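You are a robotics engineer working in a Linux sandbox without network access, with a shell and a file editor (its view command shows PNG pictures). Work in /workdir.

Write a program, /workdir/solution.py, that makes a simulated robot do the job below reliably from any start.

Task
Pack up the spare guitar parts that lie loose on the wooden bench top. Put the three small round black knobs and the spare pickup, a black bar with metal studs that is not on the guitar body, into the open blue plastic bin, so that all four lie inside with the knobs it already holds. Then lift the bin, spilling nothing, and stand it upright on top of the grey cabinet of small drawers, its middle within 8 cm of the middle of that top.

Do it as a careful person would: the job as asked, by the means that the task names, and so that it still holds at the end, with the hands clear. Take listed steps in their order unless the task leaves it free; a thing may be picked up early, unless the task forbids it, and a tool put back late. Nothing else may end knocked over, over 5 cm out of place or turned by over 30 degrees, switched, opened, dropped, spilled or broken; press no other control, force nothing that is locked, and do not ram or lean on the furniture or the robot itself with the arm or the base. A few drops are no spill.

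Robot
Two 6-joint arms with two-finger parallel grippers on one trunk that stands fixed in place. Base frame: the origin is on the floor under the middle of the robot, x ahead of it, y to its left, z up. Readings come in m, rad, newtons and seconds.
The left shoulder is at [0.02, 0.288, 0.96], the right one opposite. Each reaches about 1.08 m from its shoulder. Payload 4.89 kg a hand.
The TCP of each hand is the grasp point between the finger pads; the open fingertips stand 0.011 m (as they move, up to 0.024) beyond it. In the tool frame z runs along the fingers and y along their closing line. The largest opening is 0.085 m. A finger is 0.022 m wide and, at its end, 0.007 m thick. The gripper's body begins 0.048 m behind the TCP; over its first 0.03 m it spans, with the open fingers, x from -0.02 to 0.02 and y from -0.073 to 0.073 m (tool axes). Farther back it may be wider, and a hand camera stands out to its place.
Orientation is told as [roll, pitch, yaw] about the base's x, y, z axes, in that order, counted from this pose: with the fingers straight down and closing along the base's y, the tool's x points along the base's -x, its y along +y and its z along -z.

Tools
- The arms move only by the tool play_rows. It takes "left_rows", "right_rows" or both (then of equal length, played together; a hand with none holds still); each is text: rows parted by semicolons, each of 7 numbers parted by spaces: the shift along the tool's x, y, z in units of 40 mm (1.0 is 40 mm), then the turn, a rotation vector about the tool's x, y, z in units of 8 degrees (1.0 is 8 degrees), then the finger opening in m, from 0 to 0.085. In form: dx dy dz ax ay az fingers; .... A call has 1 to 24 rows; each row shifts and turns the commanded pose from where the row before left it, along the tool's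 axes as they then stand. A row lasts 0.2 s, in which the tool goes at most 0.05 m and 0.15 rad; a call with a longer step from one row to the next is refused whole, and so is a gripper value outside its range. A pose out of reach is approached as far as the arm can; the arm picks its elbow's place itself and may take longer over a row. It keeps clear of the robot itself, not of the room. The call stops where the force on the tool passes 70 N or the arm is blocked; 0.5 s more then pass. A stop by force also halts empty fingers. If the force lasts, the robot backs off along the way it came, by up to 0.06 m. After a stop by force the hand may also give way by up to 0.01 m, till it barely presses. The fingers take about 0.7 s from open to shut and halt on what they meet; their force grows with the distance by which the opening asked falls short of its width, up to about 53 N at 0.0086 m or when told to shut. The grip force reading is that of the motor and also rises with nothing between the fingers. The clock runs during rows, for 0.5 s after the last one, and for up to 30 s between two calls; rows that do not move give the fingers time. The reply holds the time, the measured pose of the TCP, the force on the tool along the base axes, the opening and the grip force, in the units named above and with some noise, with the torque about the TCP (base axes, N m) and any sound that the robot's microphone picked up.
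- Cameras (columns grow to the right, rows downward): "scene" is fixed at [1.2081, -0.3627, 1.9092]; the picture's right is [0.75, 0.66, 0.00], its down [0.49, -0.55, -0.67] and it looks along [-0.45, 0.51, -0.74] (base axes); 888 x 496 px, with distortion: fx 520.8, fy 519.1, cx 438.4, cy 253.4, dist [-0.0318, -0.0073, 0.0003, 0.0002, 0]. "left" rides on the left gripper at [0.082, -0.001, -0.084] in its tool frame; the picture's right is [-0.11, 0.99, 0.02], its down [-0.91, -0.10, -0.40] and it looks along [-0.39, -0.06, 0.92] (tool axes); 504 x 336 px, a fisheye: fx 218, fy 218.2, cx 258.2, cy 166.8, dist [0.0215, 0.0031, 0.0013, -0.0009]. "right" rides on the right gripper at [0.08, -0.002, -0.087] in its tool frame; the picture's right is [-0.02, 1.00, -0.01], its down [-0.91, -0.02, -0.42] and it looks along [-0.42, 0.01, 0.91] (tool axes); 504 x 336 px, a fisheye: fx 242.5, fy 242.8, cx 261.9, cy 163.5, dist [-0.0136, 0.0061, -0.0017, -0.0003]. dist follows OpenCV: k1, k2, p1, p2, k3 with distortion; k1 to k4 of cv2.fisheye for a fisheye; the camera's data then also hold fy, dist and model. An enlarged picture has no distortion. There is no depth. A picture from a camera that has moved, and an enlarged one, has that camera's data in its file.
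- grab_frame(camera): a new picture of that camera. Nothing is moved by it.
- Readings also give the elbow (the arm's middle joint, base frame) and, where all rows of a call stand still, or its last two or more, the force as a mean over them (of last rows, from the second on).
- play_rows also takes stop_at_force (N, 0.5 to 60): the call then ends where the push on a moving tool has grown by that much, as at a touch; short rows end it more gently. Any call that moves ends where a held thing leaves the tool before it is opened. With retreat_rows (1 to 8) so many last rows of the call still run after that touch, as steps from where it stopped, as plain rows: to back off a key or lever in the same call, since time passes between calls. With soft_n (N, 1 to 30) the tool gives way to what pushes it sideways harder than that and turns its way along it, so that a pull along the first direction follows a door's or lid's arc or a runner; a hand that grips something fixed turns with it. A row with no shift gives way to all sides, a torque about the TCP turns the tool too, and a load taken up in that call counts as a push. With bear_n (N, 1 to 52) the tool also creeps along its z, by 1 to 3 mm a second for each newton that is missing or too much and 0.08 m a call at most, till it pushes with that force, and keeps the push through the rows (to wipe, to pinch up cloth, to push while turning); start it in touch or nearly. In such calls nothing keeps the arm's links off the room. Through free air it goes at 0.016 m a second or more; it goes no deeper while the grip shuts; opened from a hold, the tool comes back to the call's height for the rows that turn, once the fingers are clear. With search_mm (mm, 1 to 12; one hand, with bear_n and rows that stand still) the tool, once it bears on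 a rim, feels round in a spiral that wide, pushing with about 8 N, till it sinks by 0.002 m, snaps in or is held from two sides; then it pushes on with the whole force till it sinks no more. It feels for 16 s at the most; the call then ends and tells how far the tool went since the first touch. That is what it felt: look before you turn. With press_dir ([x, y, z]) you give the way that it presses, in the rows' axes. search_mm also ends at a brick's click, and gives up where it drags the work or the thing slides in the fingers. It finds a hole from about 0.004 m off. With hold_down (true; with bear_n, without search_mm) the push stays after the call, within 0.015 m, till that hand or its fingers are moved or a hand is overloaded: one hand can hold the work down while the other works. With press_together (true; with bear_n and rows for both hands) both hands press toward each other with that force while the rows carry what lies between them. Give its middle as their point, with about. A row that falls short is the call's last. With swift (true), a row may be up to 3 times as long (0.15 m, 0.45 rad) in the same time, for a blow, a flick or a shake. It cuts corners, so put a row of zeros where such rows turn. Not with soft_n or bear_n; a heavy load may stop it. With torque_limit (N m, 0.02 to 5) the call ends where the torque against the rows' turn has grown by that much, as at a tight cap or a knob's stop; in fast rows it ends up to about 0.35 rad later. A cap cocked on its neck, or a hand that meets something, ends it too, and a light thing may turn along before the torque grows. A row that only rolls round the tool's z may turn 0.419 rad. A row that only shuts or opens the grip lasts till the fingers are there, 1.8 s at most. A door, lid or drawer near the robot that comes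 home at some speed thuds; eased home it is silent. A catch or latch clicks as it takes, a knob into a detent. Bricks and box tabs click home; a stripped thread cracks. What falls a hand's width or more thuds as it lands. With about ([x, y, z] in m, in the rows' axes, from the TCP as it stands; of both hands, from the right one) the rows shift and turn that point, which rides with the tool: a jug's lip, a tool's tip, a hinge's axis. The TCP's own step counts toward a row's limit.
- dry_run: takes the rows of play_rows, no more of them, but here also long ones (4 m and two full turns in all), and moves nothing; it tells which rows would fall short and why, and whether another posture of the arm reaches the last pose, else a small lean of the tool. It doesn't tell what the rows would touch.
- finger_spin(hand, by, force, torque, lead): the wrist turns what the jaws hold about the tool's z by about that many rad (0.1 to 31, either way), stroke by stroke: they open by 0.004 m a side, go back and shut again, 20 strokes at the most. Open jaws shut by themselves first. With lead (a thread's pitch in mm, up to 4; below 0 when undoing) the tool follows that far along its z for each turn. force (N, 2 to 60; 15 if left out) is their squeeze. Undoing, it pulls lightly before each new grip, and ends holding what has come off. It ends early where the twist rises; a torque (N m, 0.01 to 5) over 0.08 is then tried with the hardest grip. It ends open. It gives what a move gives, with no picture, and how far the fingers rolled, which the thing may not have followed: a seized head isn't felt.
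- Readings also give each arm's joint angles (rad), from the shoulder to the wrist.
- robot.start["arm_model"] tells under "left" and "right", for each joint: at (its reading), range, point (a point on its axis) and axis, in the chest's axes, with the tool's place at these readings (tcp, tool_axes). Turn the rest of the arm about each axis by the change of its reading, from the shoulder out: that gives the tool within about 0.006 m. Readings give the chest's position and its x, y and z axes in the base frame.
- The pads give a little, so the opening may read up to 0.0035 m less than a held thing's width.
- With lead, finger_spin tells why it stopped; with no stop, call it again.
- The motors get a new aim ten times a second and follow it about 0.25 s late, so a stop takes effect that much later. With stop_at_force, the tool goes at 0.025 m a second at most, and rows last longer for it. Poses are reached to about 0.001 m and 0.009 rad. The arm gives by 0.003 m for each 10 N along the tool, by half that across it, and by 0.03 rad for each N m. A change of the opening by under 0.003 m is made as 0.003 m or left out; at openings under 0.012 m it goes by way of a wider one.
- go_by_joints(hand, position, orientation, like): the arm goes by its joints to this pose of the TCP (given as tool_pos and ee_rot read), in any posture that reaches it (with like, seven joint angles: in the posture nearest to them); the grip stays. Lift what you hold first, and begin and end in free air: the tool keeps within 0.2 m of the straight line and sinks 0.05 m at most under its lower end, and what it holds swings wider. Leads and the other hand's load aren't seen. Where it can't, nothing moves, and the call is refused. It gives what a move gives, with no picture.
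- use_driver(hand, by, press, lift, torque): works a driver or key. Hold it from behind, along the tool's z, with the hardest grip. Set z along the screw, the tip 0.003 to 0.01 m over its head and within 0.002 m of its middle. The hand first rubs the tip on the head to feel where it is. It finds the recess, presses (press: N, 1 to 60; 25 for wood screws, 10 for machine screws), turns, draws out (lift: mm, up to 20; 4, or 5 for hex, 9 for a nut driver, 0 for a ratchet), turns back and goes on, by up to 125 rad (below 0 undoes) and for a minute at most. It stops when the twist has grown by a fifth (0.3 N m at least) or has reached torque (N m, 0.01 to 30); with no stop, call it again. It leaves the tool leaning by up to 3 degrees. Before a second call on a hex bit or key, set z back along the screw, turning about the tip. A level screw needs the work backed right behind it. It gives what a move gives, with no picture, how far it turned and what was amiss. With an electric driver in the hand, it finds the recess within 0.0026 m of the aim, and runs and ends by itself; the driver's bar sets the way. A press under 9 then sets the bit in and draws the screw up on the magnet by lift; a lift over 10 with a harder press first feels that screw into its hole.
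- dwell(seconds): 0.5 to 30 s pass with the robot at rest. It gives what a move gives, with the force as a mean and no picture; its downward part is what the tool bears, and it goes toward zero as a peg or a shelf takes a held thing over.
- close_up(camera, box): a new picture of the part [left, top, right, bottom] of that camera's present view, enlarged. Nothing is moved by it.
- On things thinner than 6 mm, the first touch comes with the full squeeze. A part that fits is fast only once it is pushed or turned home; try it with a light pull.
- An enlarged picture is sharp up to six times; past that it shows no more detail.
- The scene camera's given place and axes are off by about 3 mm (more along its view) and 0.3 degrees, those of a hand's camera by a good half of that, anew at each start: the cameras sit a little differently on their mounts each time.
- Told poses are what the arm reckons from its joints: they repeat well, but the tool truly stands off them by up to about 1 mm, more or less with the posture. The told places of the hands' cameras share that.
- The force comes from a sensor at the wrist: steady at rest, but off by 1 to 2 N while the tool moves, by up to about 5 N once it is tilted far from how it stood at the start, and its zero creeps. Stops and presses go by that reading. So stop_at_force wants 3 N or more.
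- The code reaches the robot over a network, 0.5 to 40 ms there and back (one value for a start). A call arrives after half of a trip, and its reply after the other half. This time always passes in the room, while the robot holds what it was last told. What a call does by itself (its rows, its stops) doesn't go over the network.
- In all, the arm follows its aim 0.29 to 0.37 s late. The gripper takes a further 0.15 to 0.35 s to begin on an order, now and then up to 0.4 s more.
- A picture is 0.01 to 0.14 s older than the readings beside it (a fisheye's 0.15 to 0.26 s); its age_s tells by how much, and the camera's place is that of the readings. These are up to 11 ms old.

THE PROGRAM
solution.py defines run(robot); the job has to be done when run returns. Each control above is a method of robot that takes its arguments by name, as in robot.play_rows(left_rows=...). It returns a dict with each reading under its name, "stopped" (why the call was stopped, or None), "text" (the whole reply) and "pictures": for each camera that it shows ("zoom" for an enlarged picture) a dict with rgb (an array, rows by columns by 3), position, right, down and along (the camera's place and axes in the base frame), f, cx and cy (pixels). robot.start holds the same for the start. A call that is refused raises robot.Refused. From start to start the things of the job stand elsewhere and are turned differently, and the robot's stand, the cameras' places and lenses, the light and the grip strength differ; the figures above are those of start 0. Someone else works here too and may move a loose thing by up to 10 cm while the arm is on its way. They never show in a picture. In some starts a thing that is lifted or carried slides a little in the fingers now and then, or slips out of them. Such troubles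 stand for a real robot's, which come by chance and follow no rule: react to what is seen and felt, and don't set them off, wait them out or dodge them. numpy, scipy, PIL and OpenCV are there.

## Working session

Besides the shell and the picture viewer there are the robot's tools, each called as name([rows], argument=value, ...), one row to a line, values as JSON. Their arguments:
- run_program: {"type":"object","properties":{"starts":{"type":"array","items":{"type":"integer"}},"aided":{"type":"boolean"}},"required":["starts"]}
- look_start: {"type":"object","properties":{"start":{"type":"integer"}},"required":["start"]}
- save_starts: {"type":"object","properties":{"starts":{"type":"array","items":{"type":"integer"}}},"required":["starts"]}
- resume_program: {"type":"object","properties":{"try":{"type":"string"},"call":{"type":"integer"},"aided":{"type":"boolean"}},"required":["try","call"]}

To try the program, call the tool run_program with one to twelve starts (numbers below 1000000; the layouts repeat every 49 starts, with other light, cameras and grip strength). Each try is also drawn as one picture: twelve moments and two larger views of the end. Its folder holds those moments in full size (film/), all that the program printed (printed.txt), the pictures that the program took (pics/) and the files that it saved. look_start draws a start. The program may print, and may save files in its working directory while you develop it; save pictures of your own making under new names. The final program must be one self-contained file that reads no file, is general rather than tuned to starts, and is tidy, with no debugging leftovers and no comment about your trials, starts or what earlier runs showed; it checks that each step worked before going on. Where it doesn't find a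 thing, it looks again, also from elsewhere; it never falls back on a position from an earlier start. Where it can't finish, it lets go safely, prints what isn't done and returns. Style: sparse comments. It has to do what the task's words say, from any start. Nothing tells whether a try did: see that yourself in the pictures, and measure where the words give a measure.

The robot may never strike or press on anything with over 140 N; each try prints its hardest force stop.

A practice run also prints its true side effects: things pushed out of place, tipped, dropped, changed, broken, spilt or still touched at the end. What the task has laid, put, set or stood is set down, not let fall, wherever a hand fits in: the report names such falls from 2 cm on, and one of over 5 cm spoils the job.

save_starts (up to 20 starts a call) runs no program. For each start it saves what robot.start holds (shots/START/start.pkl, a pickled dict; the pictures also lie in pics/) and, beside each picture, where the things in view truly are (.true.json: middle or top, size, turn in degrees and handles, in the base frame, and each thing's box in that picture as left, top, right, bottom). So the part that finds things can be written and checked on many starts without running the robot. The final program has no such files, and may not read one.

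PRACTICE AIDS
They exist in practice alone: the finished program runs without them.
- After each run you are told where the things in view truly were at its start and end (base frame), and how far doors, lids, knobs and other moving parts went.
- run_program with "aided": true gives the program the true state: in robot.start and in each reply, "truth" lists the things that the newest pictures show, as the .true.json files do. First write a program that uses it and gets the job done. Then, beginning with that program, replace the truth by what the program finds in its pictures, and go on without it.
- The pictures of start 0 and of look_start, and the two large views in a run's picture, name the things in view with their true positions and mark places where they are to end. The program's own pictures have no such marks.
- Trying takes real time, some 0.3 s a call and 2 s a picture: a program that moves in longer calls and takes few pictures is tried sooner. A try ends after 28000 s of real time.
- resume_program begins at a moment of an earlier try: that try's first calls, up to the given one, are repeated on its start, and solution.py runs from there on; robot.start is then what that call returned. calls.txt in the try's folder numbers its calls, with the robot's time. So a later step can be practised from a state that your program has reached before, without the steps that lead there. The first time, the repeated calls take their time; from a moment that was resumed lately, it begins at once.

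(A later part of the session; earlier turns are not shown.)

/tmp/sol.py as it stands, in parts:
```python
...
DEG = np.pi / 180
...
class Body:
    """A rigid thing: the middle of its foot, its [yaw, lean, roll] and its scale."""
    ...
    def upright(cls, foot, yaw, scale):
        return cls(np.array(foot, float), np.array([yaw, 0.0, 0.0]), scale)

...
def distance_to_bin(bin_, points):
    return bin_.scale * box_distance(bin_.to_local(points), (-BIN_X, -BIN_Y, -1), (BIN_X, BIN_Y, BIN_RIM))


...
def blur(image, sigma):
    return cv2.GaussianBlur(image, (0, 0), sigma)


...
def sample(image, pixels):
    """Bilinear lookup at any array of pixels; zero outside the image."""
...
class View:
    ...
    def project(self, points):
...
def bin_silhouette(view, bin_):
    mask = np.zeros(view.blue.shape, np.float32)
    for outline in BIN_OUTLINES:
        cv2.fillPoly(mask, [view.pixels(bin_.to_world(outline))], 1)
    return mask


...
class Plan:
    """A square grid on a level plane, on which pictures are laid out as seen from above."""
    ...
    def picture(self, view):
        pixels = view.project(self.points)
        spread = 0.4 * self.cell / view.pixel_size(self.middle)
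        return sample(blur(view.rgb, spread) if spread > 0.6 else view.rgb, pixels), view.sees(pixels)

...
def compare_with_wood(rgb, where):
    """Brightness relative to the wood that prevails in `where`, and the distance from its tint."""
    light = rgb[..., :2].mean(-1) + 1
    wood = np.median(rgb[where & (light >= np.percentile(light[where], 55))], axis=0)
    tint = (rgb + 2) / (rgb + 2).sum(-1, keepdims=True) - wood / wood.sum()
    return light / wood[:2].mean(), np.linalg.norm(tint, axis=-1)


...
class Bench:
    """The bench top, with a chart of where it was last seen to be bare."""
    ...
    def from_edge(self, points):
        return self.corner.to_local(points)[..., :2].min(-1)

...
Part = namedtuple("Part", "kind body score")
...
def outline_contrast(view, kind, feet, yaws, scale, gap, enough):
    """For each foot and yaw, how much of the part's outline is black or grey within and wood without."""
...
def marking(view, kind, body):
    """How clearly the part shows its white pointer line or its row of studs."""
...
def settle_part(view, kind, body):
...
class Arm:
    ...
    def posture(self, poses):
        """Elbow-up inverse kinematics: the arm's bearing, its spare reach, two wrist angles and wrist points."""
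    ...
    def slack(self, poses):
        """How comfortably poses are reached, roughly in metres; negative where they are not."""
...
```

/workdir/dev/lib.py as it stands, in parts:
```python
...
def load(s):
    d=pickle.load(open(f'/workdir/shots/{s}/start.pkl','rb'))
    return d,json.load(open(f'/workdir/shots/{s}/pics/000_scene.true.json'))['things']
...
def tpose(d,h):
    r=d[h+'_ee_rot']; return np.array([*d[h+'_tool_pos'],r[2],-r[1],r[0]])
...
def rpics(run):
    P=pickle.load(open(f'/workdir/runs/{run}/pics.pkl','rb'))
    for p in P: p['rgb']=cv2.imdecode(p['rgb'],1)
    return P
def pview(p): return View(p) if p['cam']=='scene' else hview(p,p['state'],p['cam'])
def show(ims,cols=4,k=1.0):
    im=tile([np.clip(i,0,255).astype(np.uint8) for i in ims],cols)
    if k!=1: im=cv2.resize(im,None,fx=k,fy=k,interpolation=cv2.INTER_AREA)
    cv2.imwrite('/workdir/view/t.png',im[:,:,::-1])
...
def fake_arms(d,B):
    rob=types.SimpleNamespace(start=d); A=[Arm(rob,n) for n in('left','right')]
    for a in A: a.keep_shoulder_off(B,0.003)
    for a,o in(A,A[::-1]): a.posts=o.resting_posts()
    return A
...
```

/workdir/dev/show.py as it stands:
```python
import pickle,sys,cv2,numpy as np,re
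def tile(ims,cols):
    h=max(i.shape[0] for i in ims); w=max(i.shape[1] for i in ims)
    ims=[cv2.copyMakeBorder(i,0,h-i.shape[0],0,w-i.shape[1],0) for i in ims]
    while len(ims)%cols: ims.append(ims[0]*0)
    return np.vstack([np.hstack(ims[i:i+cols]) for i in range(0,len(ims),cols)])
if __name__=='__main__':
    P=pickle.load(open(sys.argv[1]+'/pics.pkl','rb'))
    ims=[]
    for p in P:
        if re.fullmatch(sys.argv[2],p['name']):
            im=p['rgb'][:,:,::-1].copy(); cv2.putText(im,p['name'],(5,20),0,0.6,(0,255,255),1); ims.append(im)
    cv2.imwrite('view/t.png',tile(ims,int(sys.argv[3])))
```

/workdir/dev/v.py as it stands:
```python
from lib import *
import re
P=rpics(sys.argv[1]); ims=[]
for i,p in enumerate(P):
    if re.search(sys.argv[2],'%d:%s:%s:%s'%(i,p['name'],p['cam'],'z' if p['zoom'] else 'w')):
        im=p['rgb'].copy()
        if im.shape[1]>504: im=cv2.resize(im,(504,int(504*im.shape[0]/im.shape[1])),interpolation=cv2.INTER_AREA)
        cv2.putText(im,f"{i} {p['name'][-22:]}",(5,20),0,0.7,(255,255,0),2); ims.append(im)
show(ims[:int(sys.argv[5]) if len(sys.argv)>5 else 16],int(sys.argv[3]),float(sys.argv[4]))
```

View /workdir/view/t.png

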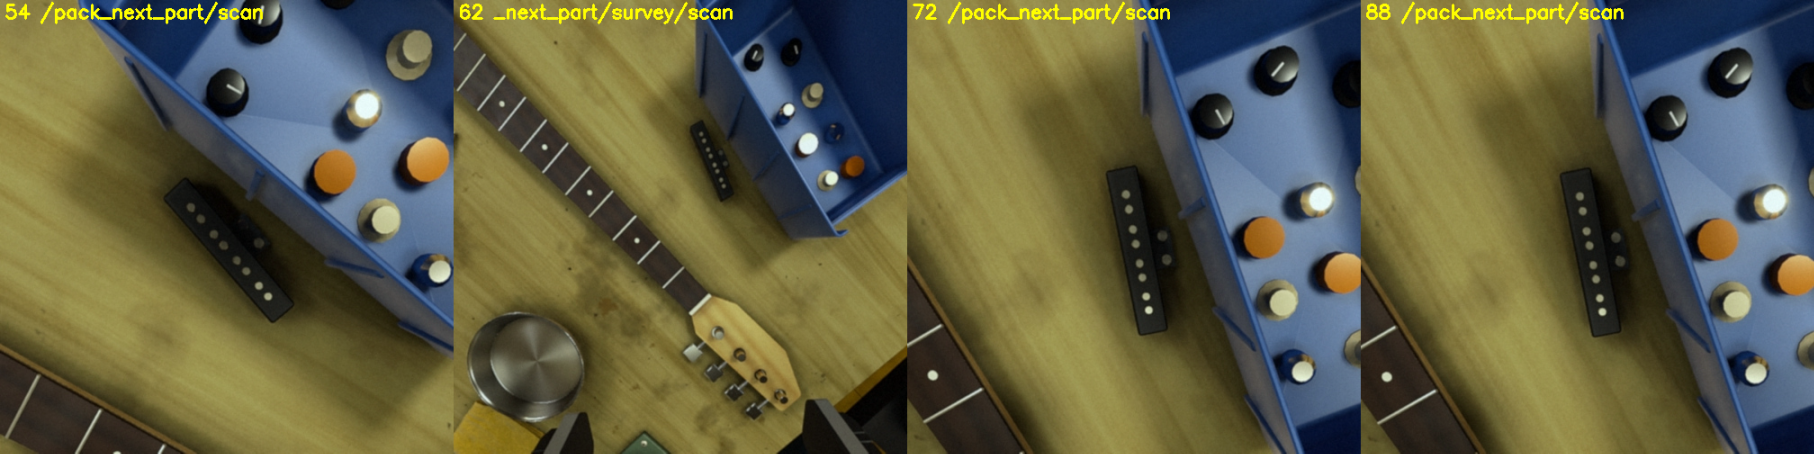

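```bash
cd /workdir/dev && cat >> lib.py <<'E'
def unplain(x):
    if isinstance(x,(tuple,list)) and len(x)==4 and isinstance(x[0],str) and x[0]=='B': return Body(np.array(x[1]),np.array(x[2]),x[3])
    if isinstance(x,dict): return {k:unplain(v) for k,v in x.items()}
    if isinstance(x,list): return [unplain(v) for v in x]
    return x
def snaps(run):
    S=unplain(pickle.load(open(f'/workdir/runs/{run}/snap.pkl','rb')))
    for s in S:
        B=Bench(s['corner']); n=B.bare.size
        B.bare=np.unpackbits(s['bare'])[:n].reshape(B.bare.shape)>0; B.charted=np.unpackbits(s['charted'])[:n].reshape(B.bare.shape)>0
        s['bench']=B; s['leads']=[Part(*l) for l in s['leads']]
    return S
E
cat > t13.py <<'E'
from lib import *
P=rpics('014_start26'); S=snaps('014_start26'); s=S[-1]; b=s['bin']; B=s['bench']
ims=[]
for i in (54,72,88,98):
    v=pview(P[i]); m=np.array([0.739,0.415,0.92])
    plan=Plan(m,0.143,0.002)
    allowed=(B.from_edge(plan.points)>-0.01)&(distance_to_bin(b,plan.points)>0)&(sample(bin_silhouette(v,b),v.project(plan.points))<0.5)
    rgb,seen=plan.picture(v); light,tint=compare_with_wood(rgb,seen&allowed)
    wood=(seen&(light>0.45)&(tint<0.06)).astype(np.float32)
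    c=plan.count
    print(i,blur(wood,10)[c,c],outline_contrast(v,'pickup',m[None],np.array([158*DEG]),b.scale,0.0045,0.6),marking(v,'pickup',settle_part(v,'pickup',Body.upright(m,158*DEG,b.scale))))
    ims+=[cv2.resize(x,None,fx=2,fy=2) for x in (rgb,np.dstack([light*200]*3),np.dstack([tint*2000]*3),np.dstack([wood*255]*3))]
show(ims,4)
E
python t13.py
```

```text
54 0.201842 [[0.9033928]] 0.86935663
72 0.22922556 [[0.96654296]] 1.1628115
88 0.22070312 [[0.9717494]] 1.1538637
98 0.2045499 [[0.90556973]] 0.7795353
```

View /workdir/view/t.png

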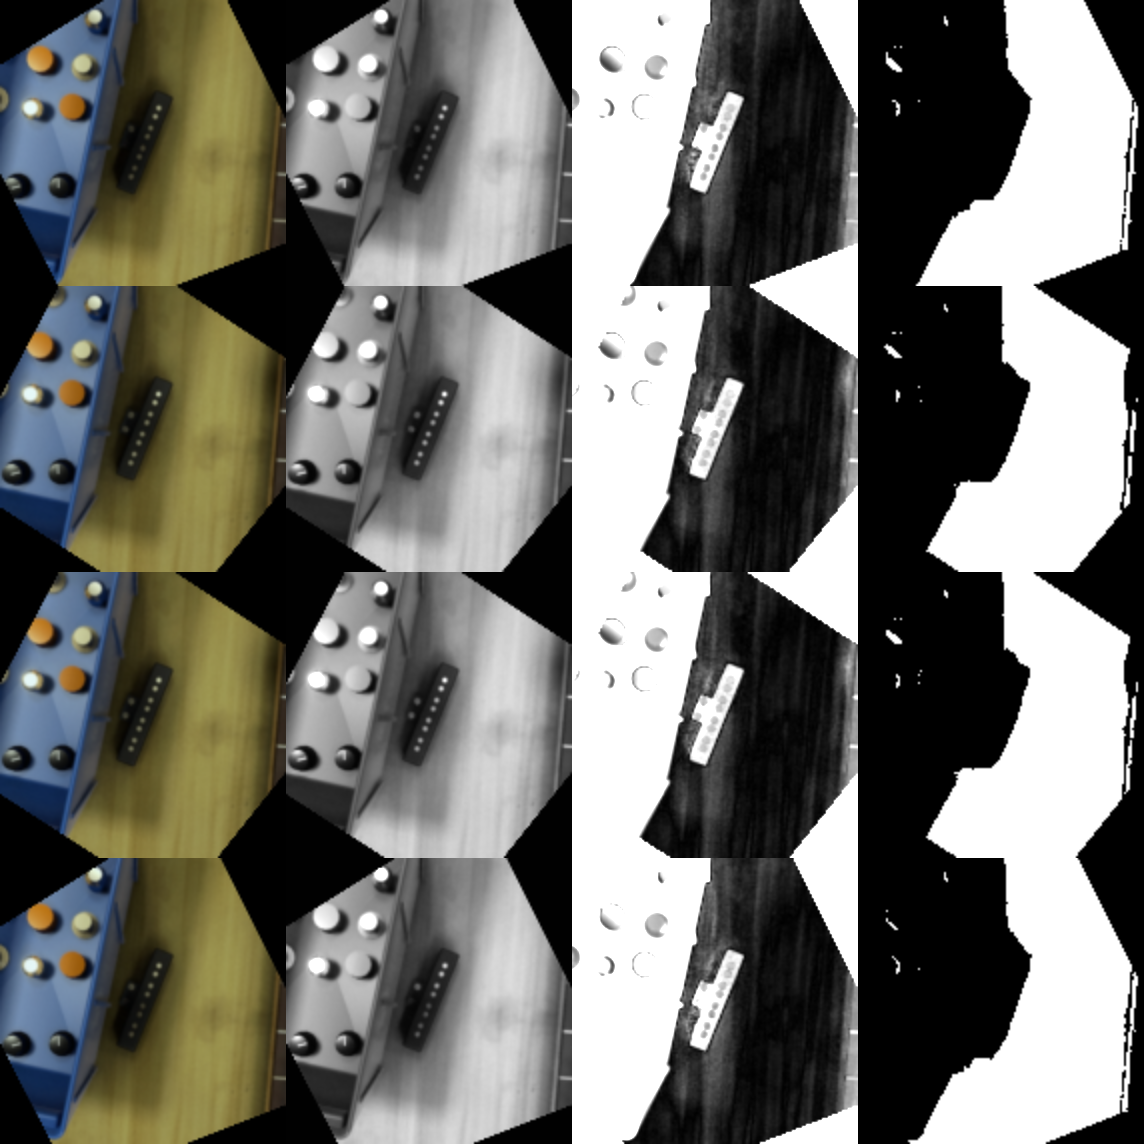

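```bash
cd /workdir && ls runs/014_start2 runs/014_start2/film; awk '{print substr($0,1,200)}' runs/014_start2/calls.txt | grep -n '' | sed -n '168,190p'; cd dev; cat > /tmp/a.py <<'E'
from lib import *
P=rpics('014_start2')
for i in (23,25,44,45,46,49,51):
    st=P[i]['state']; print(i,P[i]['name'],st['clock'],tpose(st,'right').round(3),(np.array(st['right_joint angles'])/DEG).round(0),tpose(st,'left').round(3))
S=snaps('014_start2'); d,th=load(2)
for s in S:
    if 270<s['clock']<330:
        A=fake_arms(d,s['bench']); a=A[1]; p=s['poses'][1]; q=a.posture(p)
        print(s['clock'],p[:3].round(3),(p[3:]/DEG).round(0),'slack',a.slack(p).round(3),'bear',(q.bearing/DEG).round(),'rad',q.radius.round(3),'spare',q.spare.round(3),'swing',(q.swing/DEG).round(),'twist',(q.twist/DEG).round())
E
PYTHONPATH=. python /tmp/a.py; ls ../runs
```

```text
runs/014_start2:
calls.txt
film
film.png
log.txt
pics
pics.pkl
printed.txt
snap.pkl
solution.py

runs/014_start2/film:
00_0s.png
01_18s.png
02_56s.png
03_77s.png
04_105s.png
05_140s.png
06_198s.png
07_253s.png
08_320s.png
09_405s.png
10_535s.png
11_588s.png
168:168 351.8 s dwell
169:169 351.8 s grab_frame
170:170 351.9 s close_up
171:171 357.4 s play_rows
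172:172 359.7 s play_rows
173:173 361.4 s play_rows
174:174 363.8 s play_rows
175:175 368.4 s play_rows
176:176 370.1 s play_rows
177:177 371.0 s play_rows
178:178 373.3 s play_rows
179:179 374.3 s dwell
180:180 374.4 s grab_frame
181:181 374.4 s close_up
182:182 375.6 s play_rows
183:183 376.5 s play_rows
184:184 377.5 s dwell
185:185 377.5 s grab_frame
186:186 377.6 s close_up
187:187 379.8 s play_rows
188:188 380.8 s dwell
189:189 380.8 s grab_frame
190:190 380.9 s close_up
003_start0
004_start0
005_start14
005_start19
006_start17
006_start2
007_start1
007_start10
007_start12
007_start15
007_start19
007_start23
007_start26
007_start31
007_start35
007_start4
007_start6
007_start7
008_start6
009_start17
010_start0
010_start7
011_start19
011_start2
011_start26
011_start6
011_start7
011_start9
012_start7
013_start19
014_start2
014_start25
014_start26
014_start4
014_start6
014_start7
015_start25
016_start25Traceback (most recent call last):
  File "/tmp/a.py", line 1, in <module>
    from lib import *
  File "/workdir/dev/lib.py", line 3, in <module>
    from show import tile
  File "/workdir/dev/show.py", line 1, in <module>
    import pickle,sys,cv2,numpy as np,re
ModuleNotFoundError: No module named 'cv2'
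```

```bash
cd /workdir/dev; cp /tmp/a.py a.py; python a.py
```

```text
23 /pack_next_part/scan 106.5 [ 0.378 -0.568  1.46  -0.433 -0.    -0.001] [-47.  -1.   0.  37.  36.  90. -23.] [ 0.476  0.082  1.108 -0.784 -0.174  0.   ]
25 /pack_next_part/pick 123.7 [ 0.446  0.121  1.07  -0.001 -0.209  0.   ] [40. 27.  0. 65. 83. 82. 39.] [0.378 0.568 1.46  0.433 0.002 0.002]
44 /pack_next_part/scan 293.4 [ 0.379 -0.568  1.461 -0.438 -0.003  0.   ] [-47.  -0.   0.  36.  35.  90. -22.] [ 0.585  0.14   1.107 -0.524 -0.178  0.002]
45 /pack_next_part/scan 293.4 [ 0.379 -0.568  1.461 -0.438 -0.003  0.   ] [-47.  -0.   0.  36.  35.  90. -22.] [ 0.585  0.14   1.107 -0.524 -0.178  0.002]
46 /measure_bin 320.7 [ 0.785 -0.259  1.187 -2.356 -0.355  0.002] [ -3.  24.   0.  60.  98.  75. 134.] [0.377 0.567 1.46  0.436 0.003 0.004]
49 /pack_next_part/scan 334.3 [ 0.378 -0.568  1.459 -0.434 -0.003  0.005] [-47.  -1.   0.  37.  36.  90. -23.] [ 0.581  0.139  1.108 -0.524 -0.176  0.002]
51 /pack_next_part/pick 351.8 [ 0.541  0.168  1.073  0.121 -0.206  0.   ] [39. 45.  0. 36. 70. 84. 31.] [0.377 0.568 1.46  0.437 0.002 0.005]
277.0 [ 0.826 -0.136  1.074] [-108.  -24.   -6.] slack 0.063 bear 4.0 rad 0.781 spare 0.071 swing 25.0 twist -111.0
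280.4 [ 0.816 -0.247  1.198] [-120.  -10.   -0.] slack 0.019 bear 0.0 rad 0.748 spare 0.027 swing 9.0 twist -121.0
307.1 [ 0.266 -0.066  1.457] [  6. -11.   0.] slack -0.007 bear 37.0 rad 0.438 spare 0.001 swing 6.0 twist -30.0
310.5 [ 0.432 -0.159  1.454] [-48. -11.   0.] slack -0.008 bear 13.0 rad 0.462 spare 0.0 swing 9.0 twist -60.0
314.2 [ 0.551 -0.213  1.452] [-113.  -11.    0.] slack -0.008 bear 4.0 rad 0.502 spare 0.0 swing 9.0 twist -117.0
316.4 [ 0.584 -0.246  1.45 ] [-108.  -16.    0.] slack -0.008 bear -3.0 rad 0.514 spare -0.0 swing 15.0 twist -106.0
320.7 [ 0.784 -0.261  1.186] [-135.  -20.    0.] slack 0.054 bear -3.0 rad 0.673 spare 0.11 swing 15.0 twist -134.0
```

View /workdir/runs/014_start2/film.png

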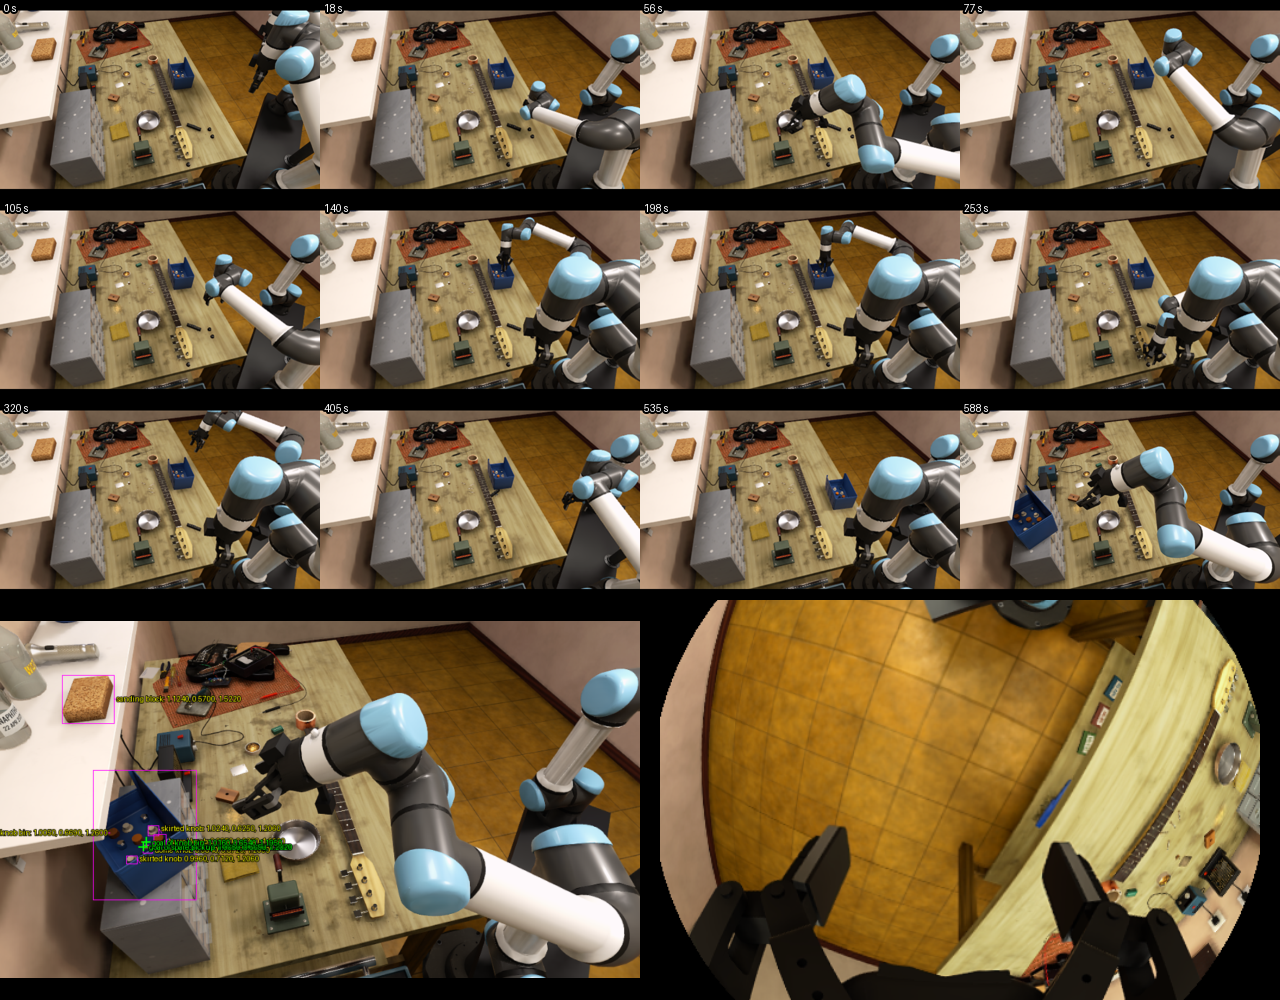

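```bash
cd /workdir && grep -v 'changed by as much\|/grip (\|let_go\|survey/scan' runs/014_start4/log.txt | cut -c1-190 | sed -n 8,75p; cat runs/014_start4/printed.txt
```

```text
   55 p12 /find_cabinet (.) -> None 
   94 p22 /pack_next_part/survey (.) -> None cpu 5.8
  110 p24 /pack_next_part/scan (. [0.492 0.258 0.903] 0.32 0.13 [-0. -0. -1.]) -> (k[0.490 0.258 0]2.39 k[0.392 0.202 0]1.02 k[0.528 0.143 0]0.90) 
  110 p24 /pack_next_part/transfer_for  -> (0.44647 right k[0.490 0.258 0]2.39 [0.4877 0.2547 0.9332][50. 12.  0.]) cpu 2.7
  134 p26 /pack_next_part/pick/feel_down (right [0.4877 0.2547 0.9332][50. 12.  0.]) -> -6.656e-05 
  136 p26 /pack_next_part/pick !! the knob was not gripped
  136 p26 /pack_next_part !! the knob was not gripped
        bin B([ 0.8258 -0.1744  0.9034] y113.4 s0.996) d 0.0060 overlap 0.93 share 0.99 [ 0.8 -3.4 -0.6] yaw 0.0 s -0.001
  149 p28 /measure_bin (.) -> 0 
  160 p30 /pack_next_part/scan (. [0.49  0.258 0.903] 0.32 0.13 [-0. -0. -1.]) -> (k[0.440 0.313 0]2.35 p[0.522 0.120 74]1.51 k[0.392 0.203 0]1.00 k[0.527 0.143 0]0.90) 
  163 p32 /pack_next_part/scan (. [0.44  0.313 0.903] 0.32 0.13 [-0. -0. -1.]) -> (k[0.393 0.355 0]2.19 k[0.438 0.313 0]2.15 k[0.391 0.203 0]1.03) 
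  163 p32 /pack_next_part/transfer_for  -> (0.4857 right k[0.438 0.313 0]2.15 [0.4384 0.3095 0.9332][90. 12.  0.]) cpu 2.4
  187 p34 /pack_next_part/pick/feel_down (right [0.4384 0.3095 0.9332][90. 12.  0.]) -> -0.00016656 
  191 p34 /pack_next_part/pick  -> None 
   [195] play_rows stopped in row 15 (right hand): the held thing left the tool; the commanded pose is now the measured {'heard': 'thud'}
  195 p34 /pack_next_part/put_in_bin !! the right arm did not arrive (stopped in row 15 (right hand): the held thing left the tool; the commanded pose is now the measured one)
  195 p34 /pack_next_part !! the right arm did not arrive (stopped in row 15 (right hand): the held thing left the tool; the commanded pose is now the measured one)
        bin B([ 0.8247 -0.1744  0.9034] y113.3 s0.996) d 0.0013 overlap 0.93 share 0.99 [-0.3 -3.4 -0.6] yaw -0.1 s -0.001
  204 p36 /count_part/measure_bin (.) -> 0 
  204 p36 /count_part !! the knob has not arrived in the bin
        bin B([ 0.8247 -0.1744  0.9034] y113.3 s0.996) d 0.0001 overlap 0.92 share 0.99 [-0.3 -3.4 -0.6] yaw -0.0 s -0.001
  207 p38 /measure_bin (.) -> 0 
  246 p52 /pack_next_part/survey (.) -> None cpu 7.3
  250 p54 /pack_next_part/scan (. [0.394 0.196 0.903] 0.32 0.13 [-0. -0. -1.]) -> (k[0.390 0.203 0]2.62 k[0.527 0.139 0]1.02) 
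  250 p54 /pack_next_part/transfer_for  -> (0.44449 right k[0.390 0.203 0]2.62 [0.3878 0.1996 0.9332][50. 12.  0.]) cpu 2.4
  274 p56 /pack_next_part/pick/feel_down (right [0.3878 0.1996 0.9332][50. 12.  0.]) -> -0.00019156 
  278 p56 /pack_next_part/pick  -> None 
        bin B([ 0.8284 -0.1747  0.9034] y113.8 s0.996) d 0.0049 overlap 0.94 share 0.90 [ 3.4 -3.7 -0.6] yaw 0.4 s -0.001
  292 p57 /pack_next_part/put_in_bin/feel_down (right [ 0.8609 -0.2485  0.9396][-66.  18.   0.]) -> 0.0001917 
  296 p57 /pack_next_part/put_in_bin (. knob .) -> None 
  296 p57 /pack_next_part (.) -> None cpu 10.7
        bin B([ 0.8249 -0.1747  0.9034] y113.4 s0.996) d 0.0045 overlap 0.92 share 0.99 [-0.1 -3.7 -0.6] yaw 0.0 s -0.001
  301 p59 /count_part/measure_bin (.) -> 0.000503 
  301 p59 /count_part (.) -> None 
  305 p61 /pack_next_part/scan (. [0.689 0.031 0.903] 0.32 0.13 [-0. -0. -1.]) -> (k[0.691 0.023 0]2.79) 
  305 p61 /pack_next_part/transfer_for  -> (1.1016 right k[0.691 0.023 0]2.79 [0.6907 0.0233 0.932 ][50.  0.  0.]) cpu 3.8
  324 p63 /pack_next_part/pick/feel_down (right [0.6907 0.0233 0.932 ][50.  0.  0.]) -> -8.0003e-05 
  328 p63 /pack_next_part/pick  -> None 
        bin B([ 0.8258 -0.1752  0.9034] y113.4 s0.996) d 0.0011 overlap 0.92 share 1.00 [ 0.8 -4.2 -0.6] yaw 0.0 s -0.001
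  342 p64 /pack_next_part/put_in_bin/feel_down (right [ 0.8648 -0.2244  0.9386][-97.   0.  12.]) -> 0.00025795 
  347 p64 /pack_next_part/put_in_bin (. knob .) -> None 
  347 p64 /pack_next_part (.) -> None cpu 5.2
        bin B([ 0.8246 -0.1742  0.9034] y113.3 s0.996) d 0.0017 overlap 0.92 share 0.97 [-0.4 -3.2 -0.6] yaw -0.1 s -0.001
  351 p66 /count_part/measure_bin (.) -> 0.000479 
  351 p66 /count_part (.) -> None 
  362 p68 /pack_next_part/scan (. [0.39  0.355 0.903] 0.32 0.13 [-0. -0. -1.]) -> (k[0.392 0.356 0]2.67 k[0.476 0.430 0]1.00) 
  362 p68 /pack_next_part/transfer_for  -> (2.0303 right k[0.392 0.356 0]2.67 [0.3944 0.3487 0.9332][-70. -24.   0.]) cpu 3.8
  387 p70 /pack_next_part/pick/feel_down (right [0.3944 0.3487 0.9332][-70. -24.   0.]) -> 0.00059294 
  390 p70 /pack_next_part/pick  -> None 
   [396] play_rows stopped in row 22 (right hand): the held thing left the tool; the commanded pose is now the measured {'heard': 'thud'}
  396 p70 /pack_next_part/put_in_bin !! the right arm did not arrive (stopped in row 22 (right hand): the held thing left the tool; the commanded pose is now the measured one)
  396 p70 /pack_next_part !! the right arm did not arrive (stopped in row 22 (right hand): the held thing left the tool; the commanded pose is now the measured one)
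        bin B([ 0.8218 -0.1706  0.9034] y113.2 s0.996) d 0.0048 overlap 0.92 share 0.98 [-3.2  0.4 -0.6] yaw -0.2 s -0.001
  404 p72 /count_part/measure_bin (.) -> 0.000213 
  404 p72 /count_part (.) -> None 
  408 p74 /pack_next_part/scan (. [0.519 0.097 0.903] 0.32 0.13 [-0. -0. -1.]) -> (p[0.514 0.098 74]2.86) 
  408 p74 /pack_next_part/transfer_for  -> (2.6967 right p[0.514 0.098 74]2.86 [0.5149 0.1017 0.9342][ 74. -12.   0.]) cpu 3.1
  417 p76 /pack_next_part/pick !! the pickup is not where it was seen
  417 p76 /pack_next_part !! the pickup is not where it was seen
        bin B([ 0.8215 -0.1706  0.9034] y113.2 s0.996) d 0.0003 overlap 0.92 share 0.97 [-3.5  0.4 -0.6] yaw -0.2 s -0.001
  423 p78 /measure_bin (.) -> 0 
  427 p80 /pack_next_part/scan (. [0.514 0.098 0.903] 0.32 0.13 [-0. -0. -1.]) -> (p[0.514 0.098 74]2.85) 
  427 p80 /pack_next_part/transfer_for  -> (4.2294 right p[0.514 0.098 74]2.85 [0.5129 0.0944 0.9342][-106.  -12.    0.]) cpu 3.2
  450 p82 /pack_next_part/pick/feel_down (right [0.5129 0.0944 0.9342][-106.  -12.    0.]) -> -0.0002071 
  454 p82 /pack_next_part/pick  -> None 
        bin B([ 0.8264 -0.1666  0.9034] y113.8 s0.996) d 0.0079 overlap 0.86 share 0.96 [ 1.4  4.4 -0.6] yaw 0.4 s -0.001
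  470 p83 /pack_next_part/put_in_bin/feel_down (right [ 0.8315 -0.2181  0.9502][ 54. -12. -18.]) -> -1.9197e-05 
  474 p83 /pack_next_part/put_in_bin (. pickup .) -> None 
Setback: the knob was not gripped.
Setback: the right arm did not arrive (stopped in row 15 (right hand): the held thing left the tool; the commanded pose is now the measured one).
Setback: the knob has not arrived in the bin.
Setback: the right arm did not arrive (stopped in row 22 (right hand): the held thing left the tool; the commanded pose is now the measured one).
Setback: the pickup is not where it was seen.
The bin is packed and stands on the cabinet.
```

```bash
cd /workdir/dev; python v.py 014_start4 'measure_bin:.*:z|/pick:.*:z' 4 0.7
```

```text
(no output)
```

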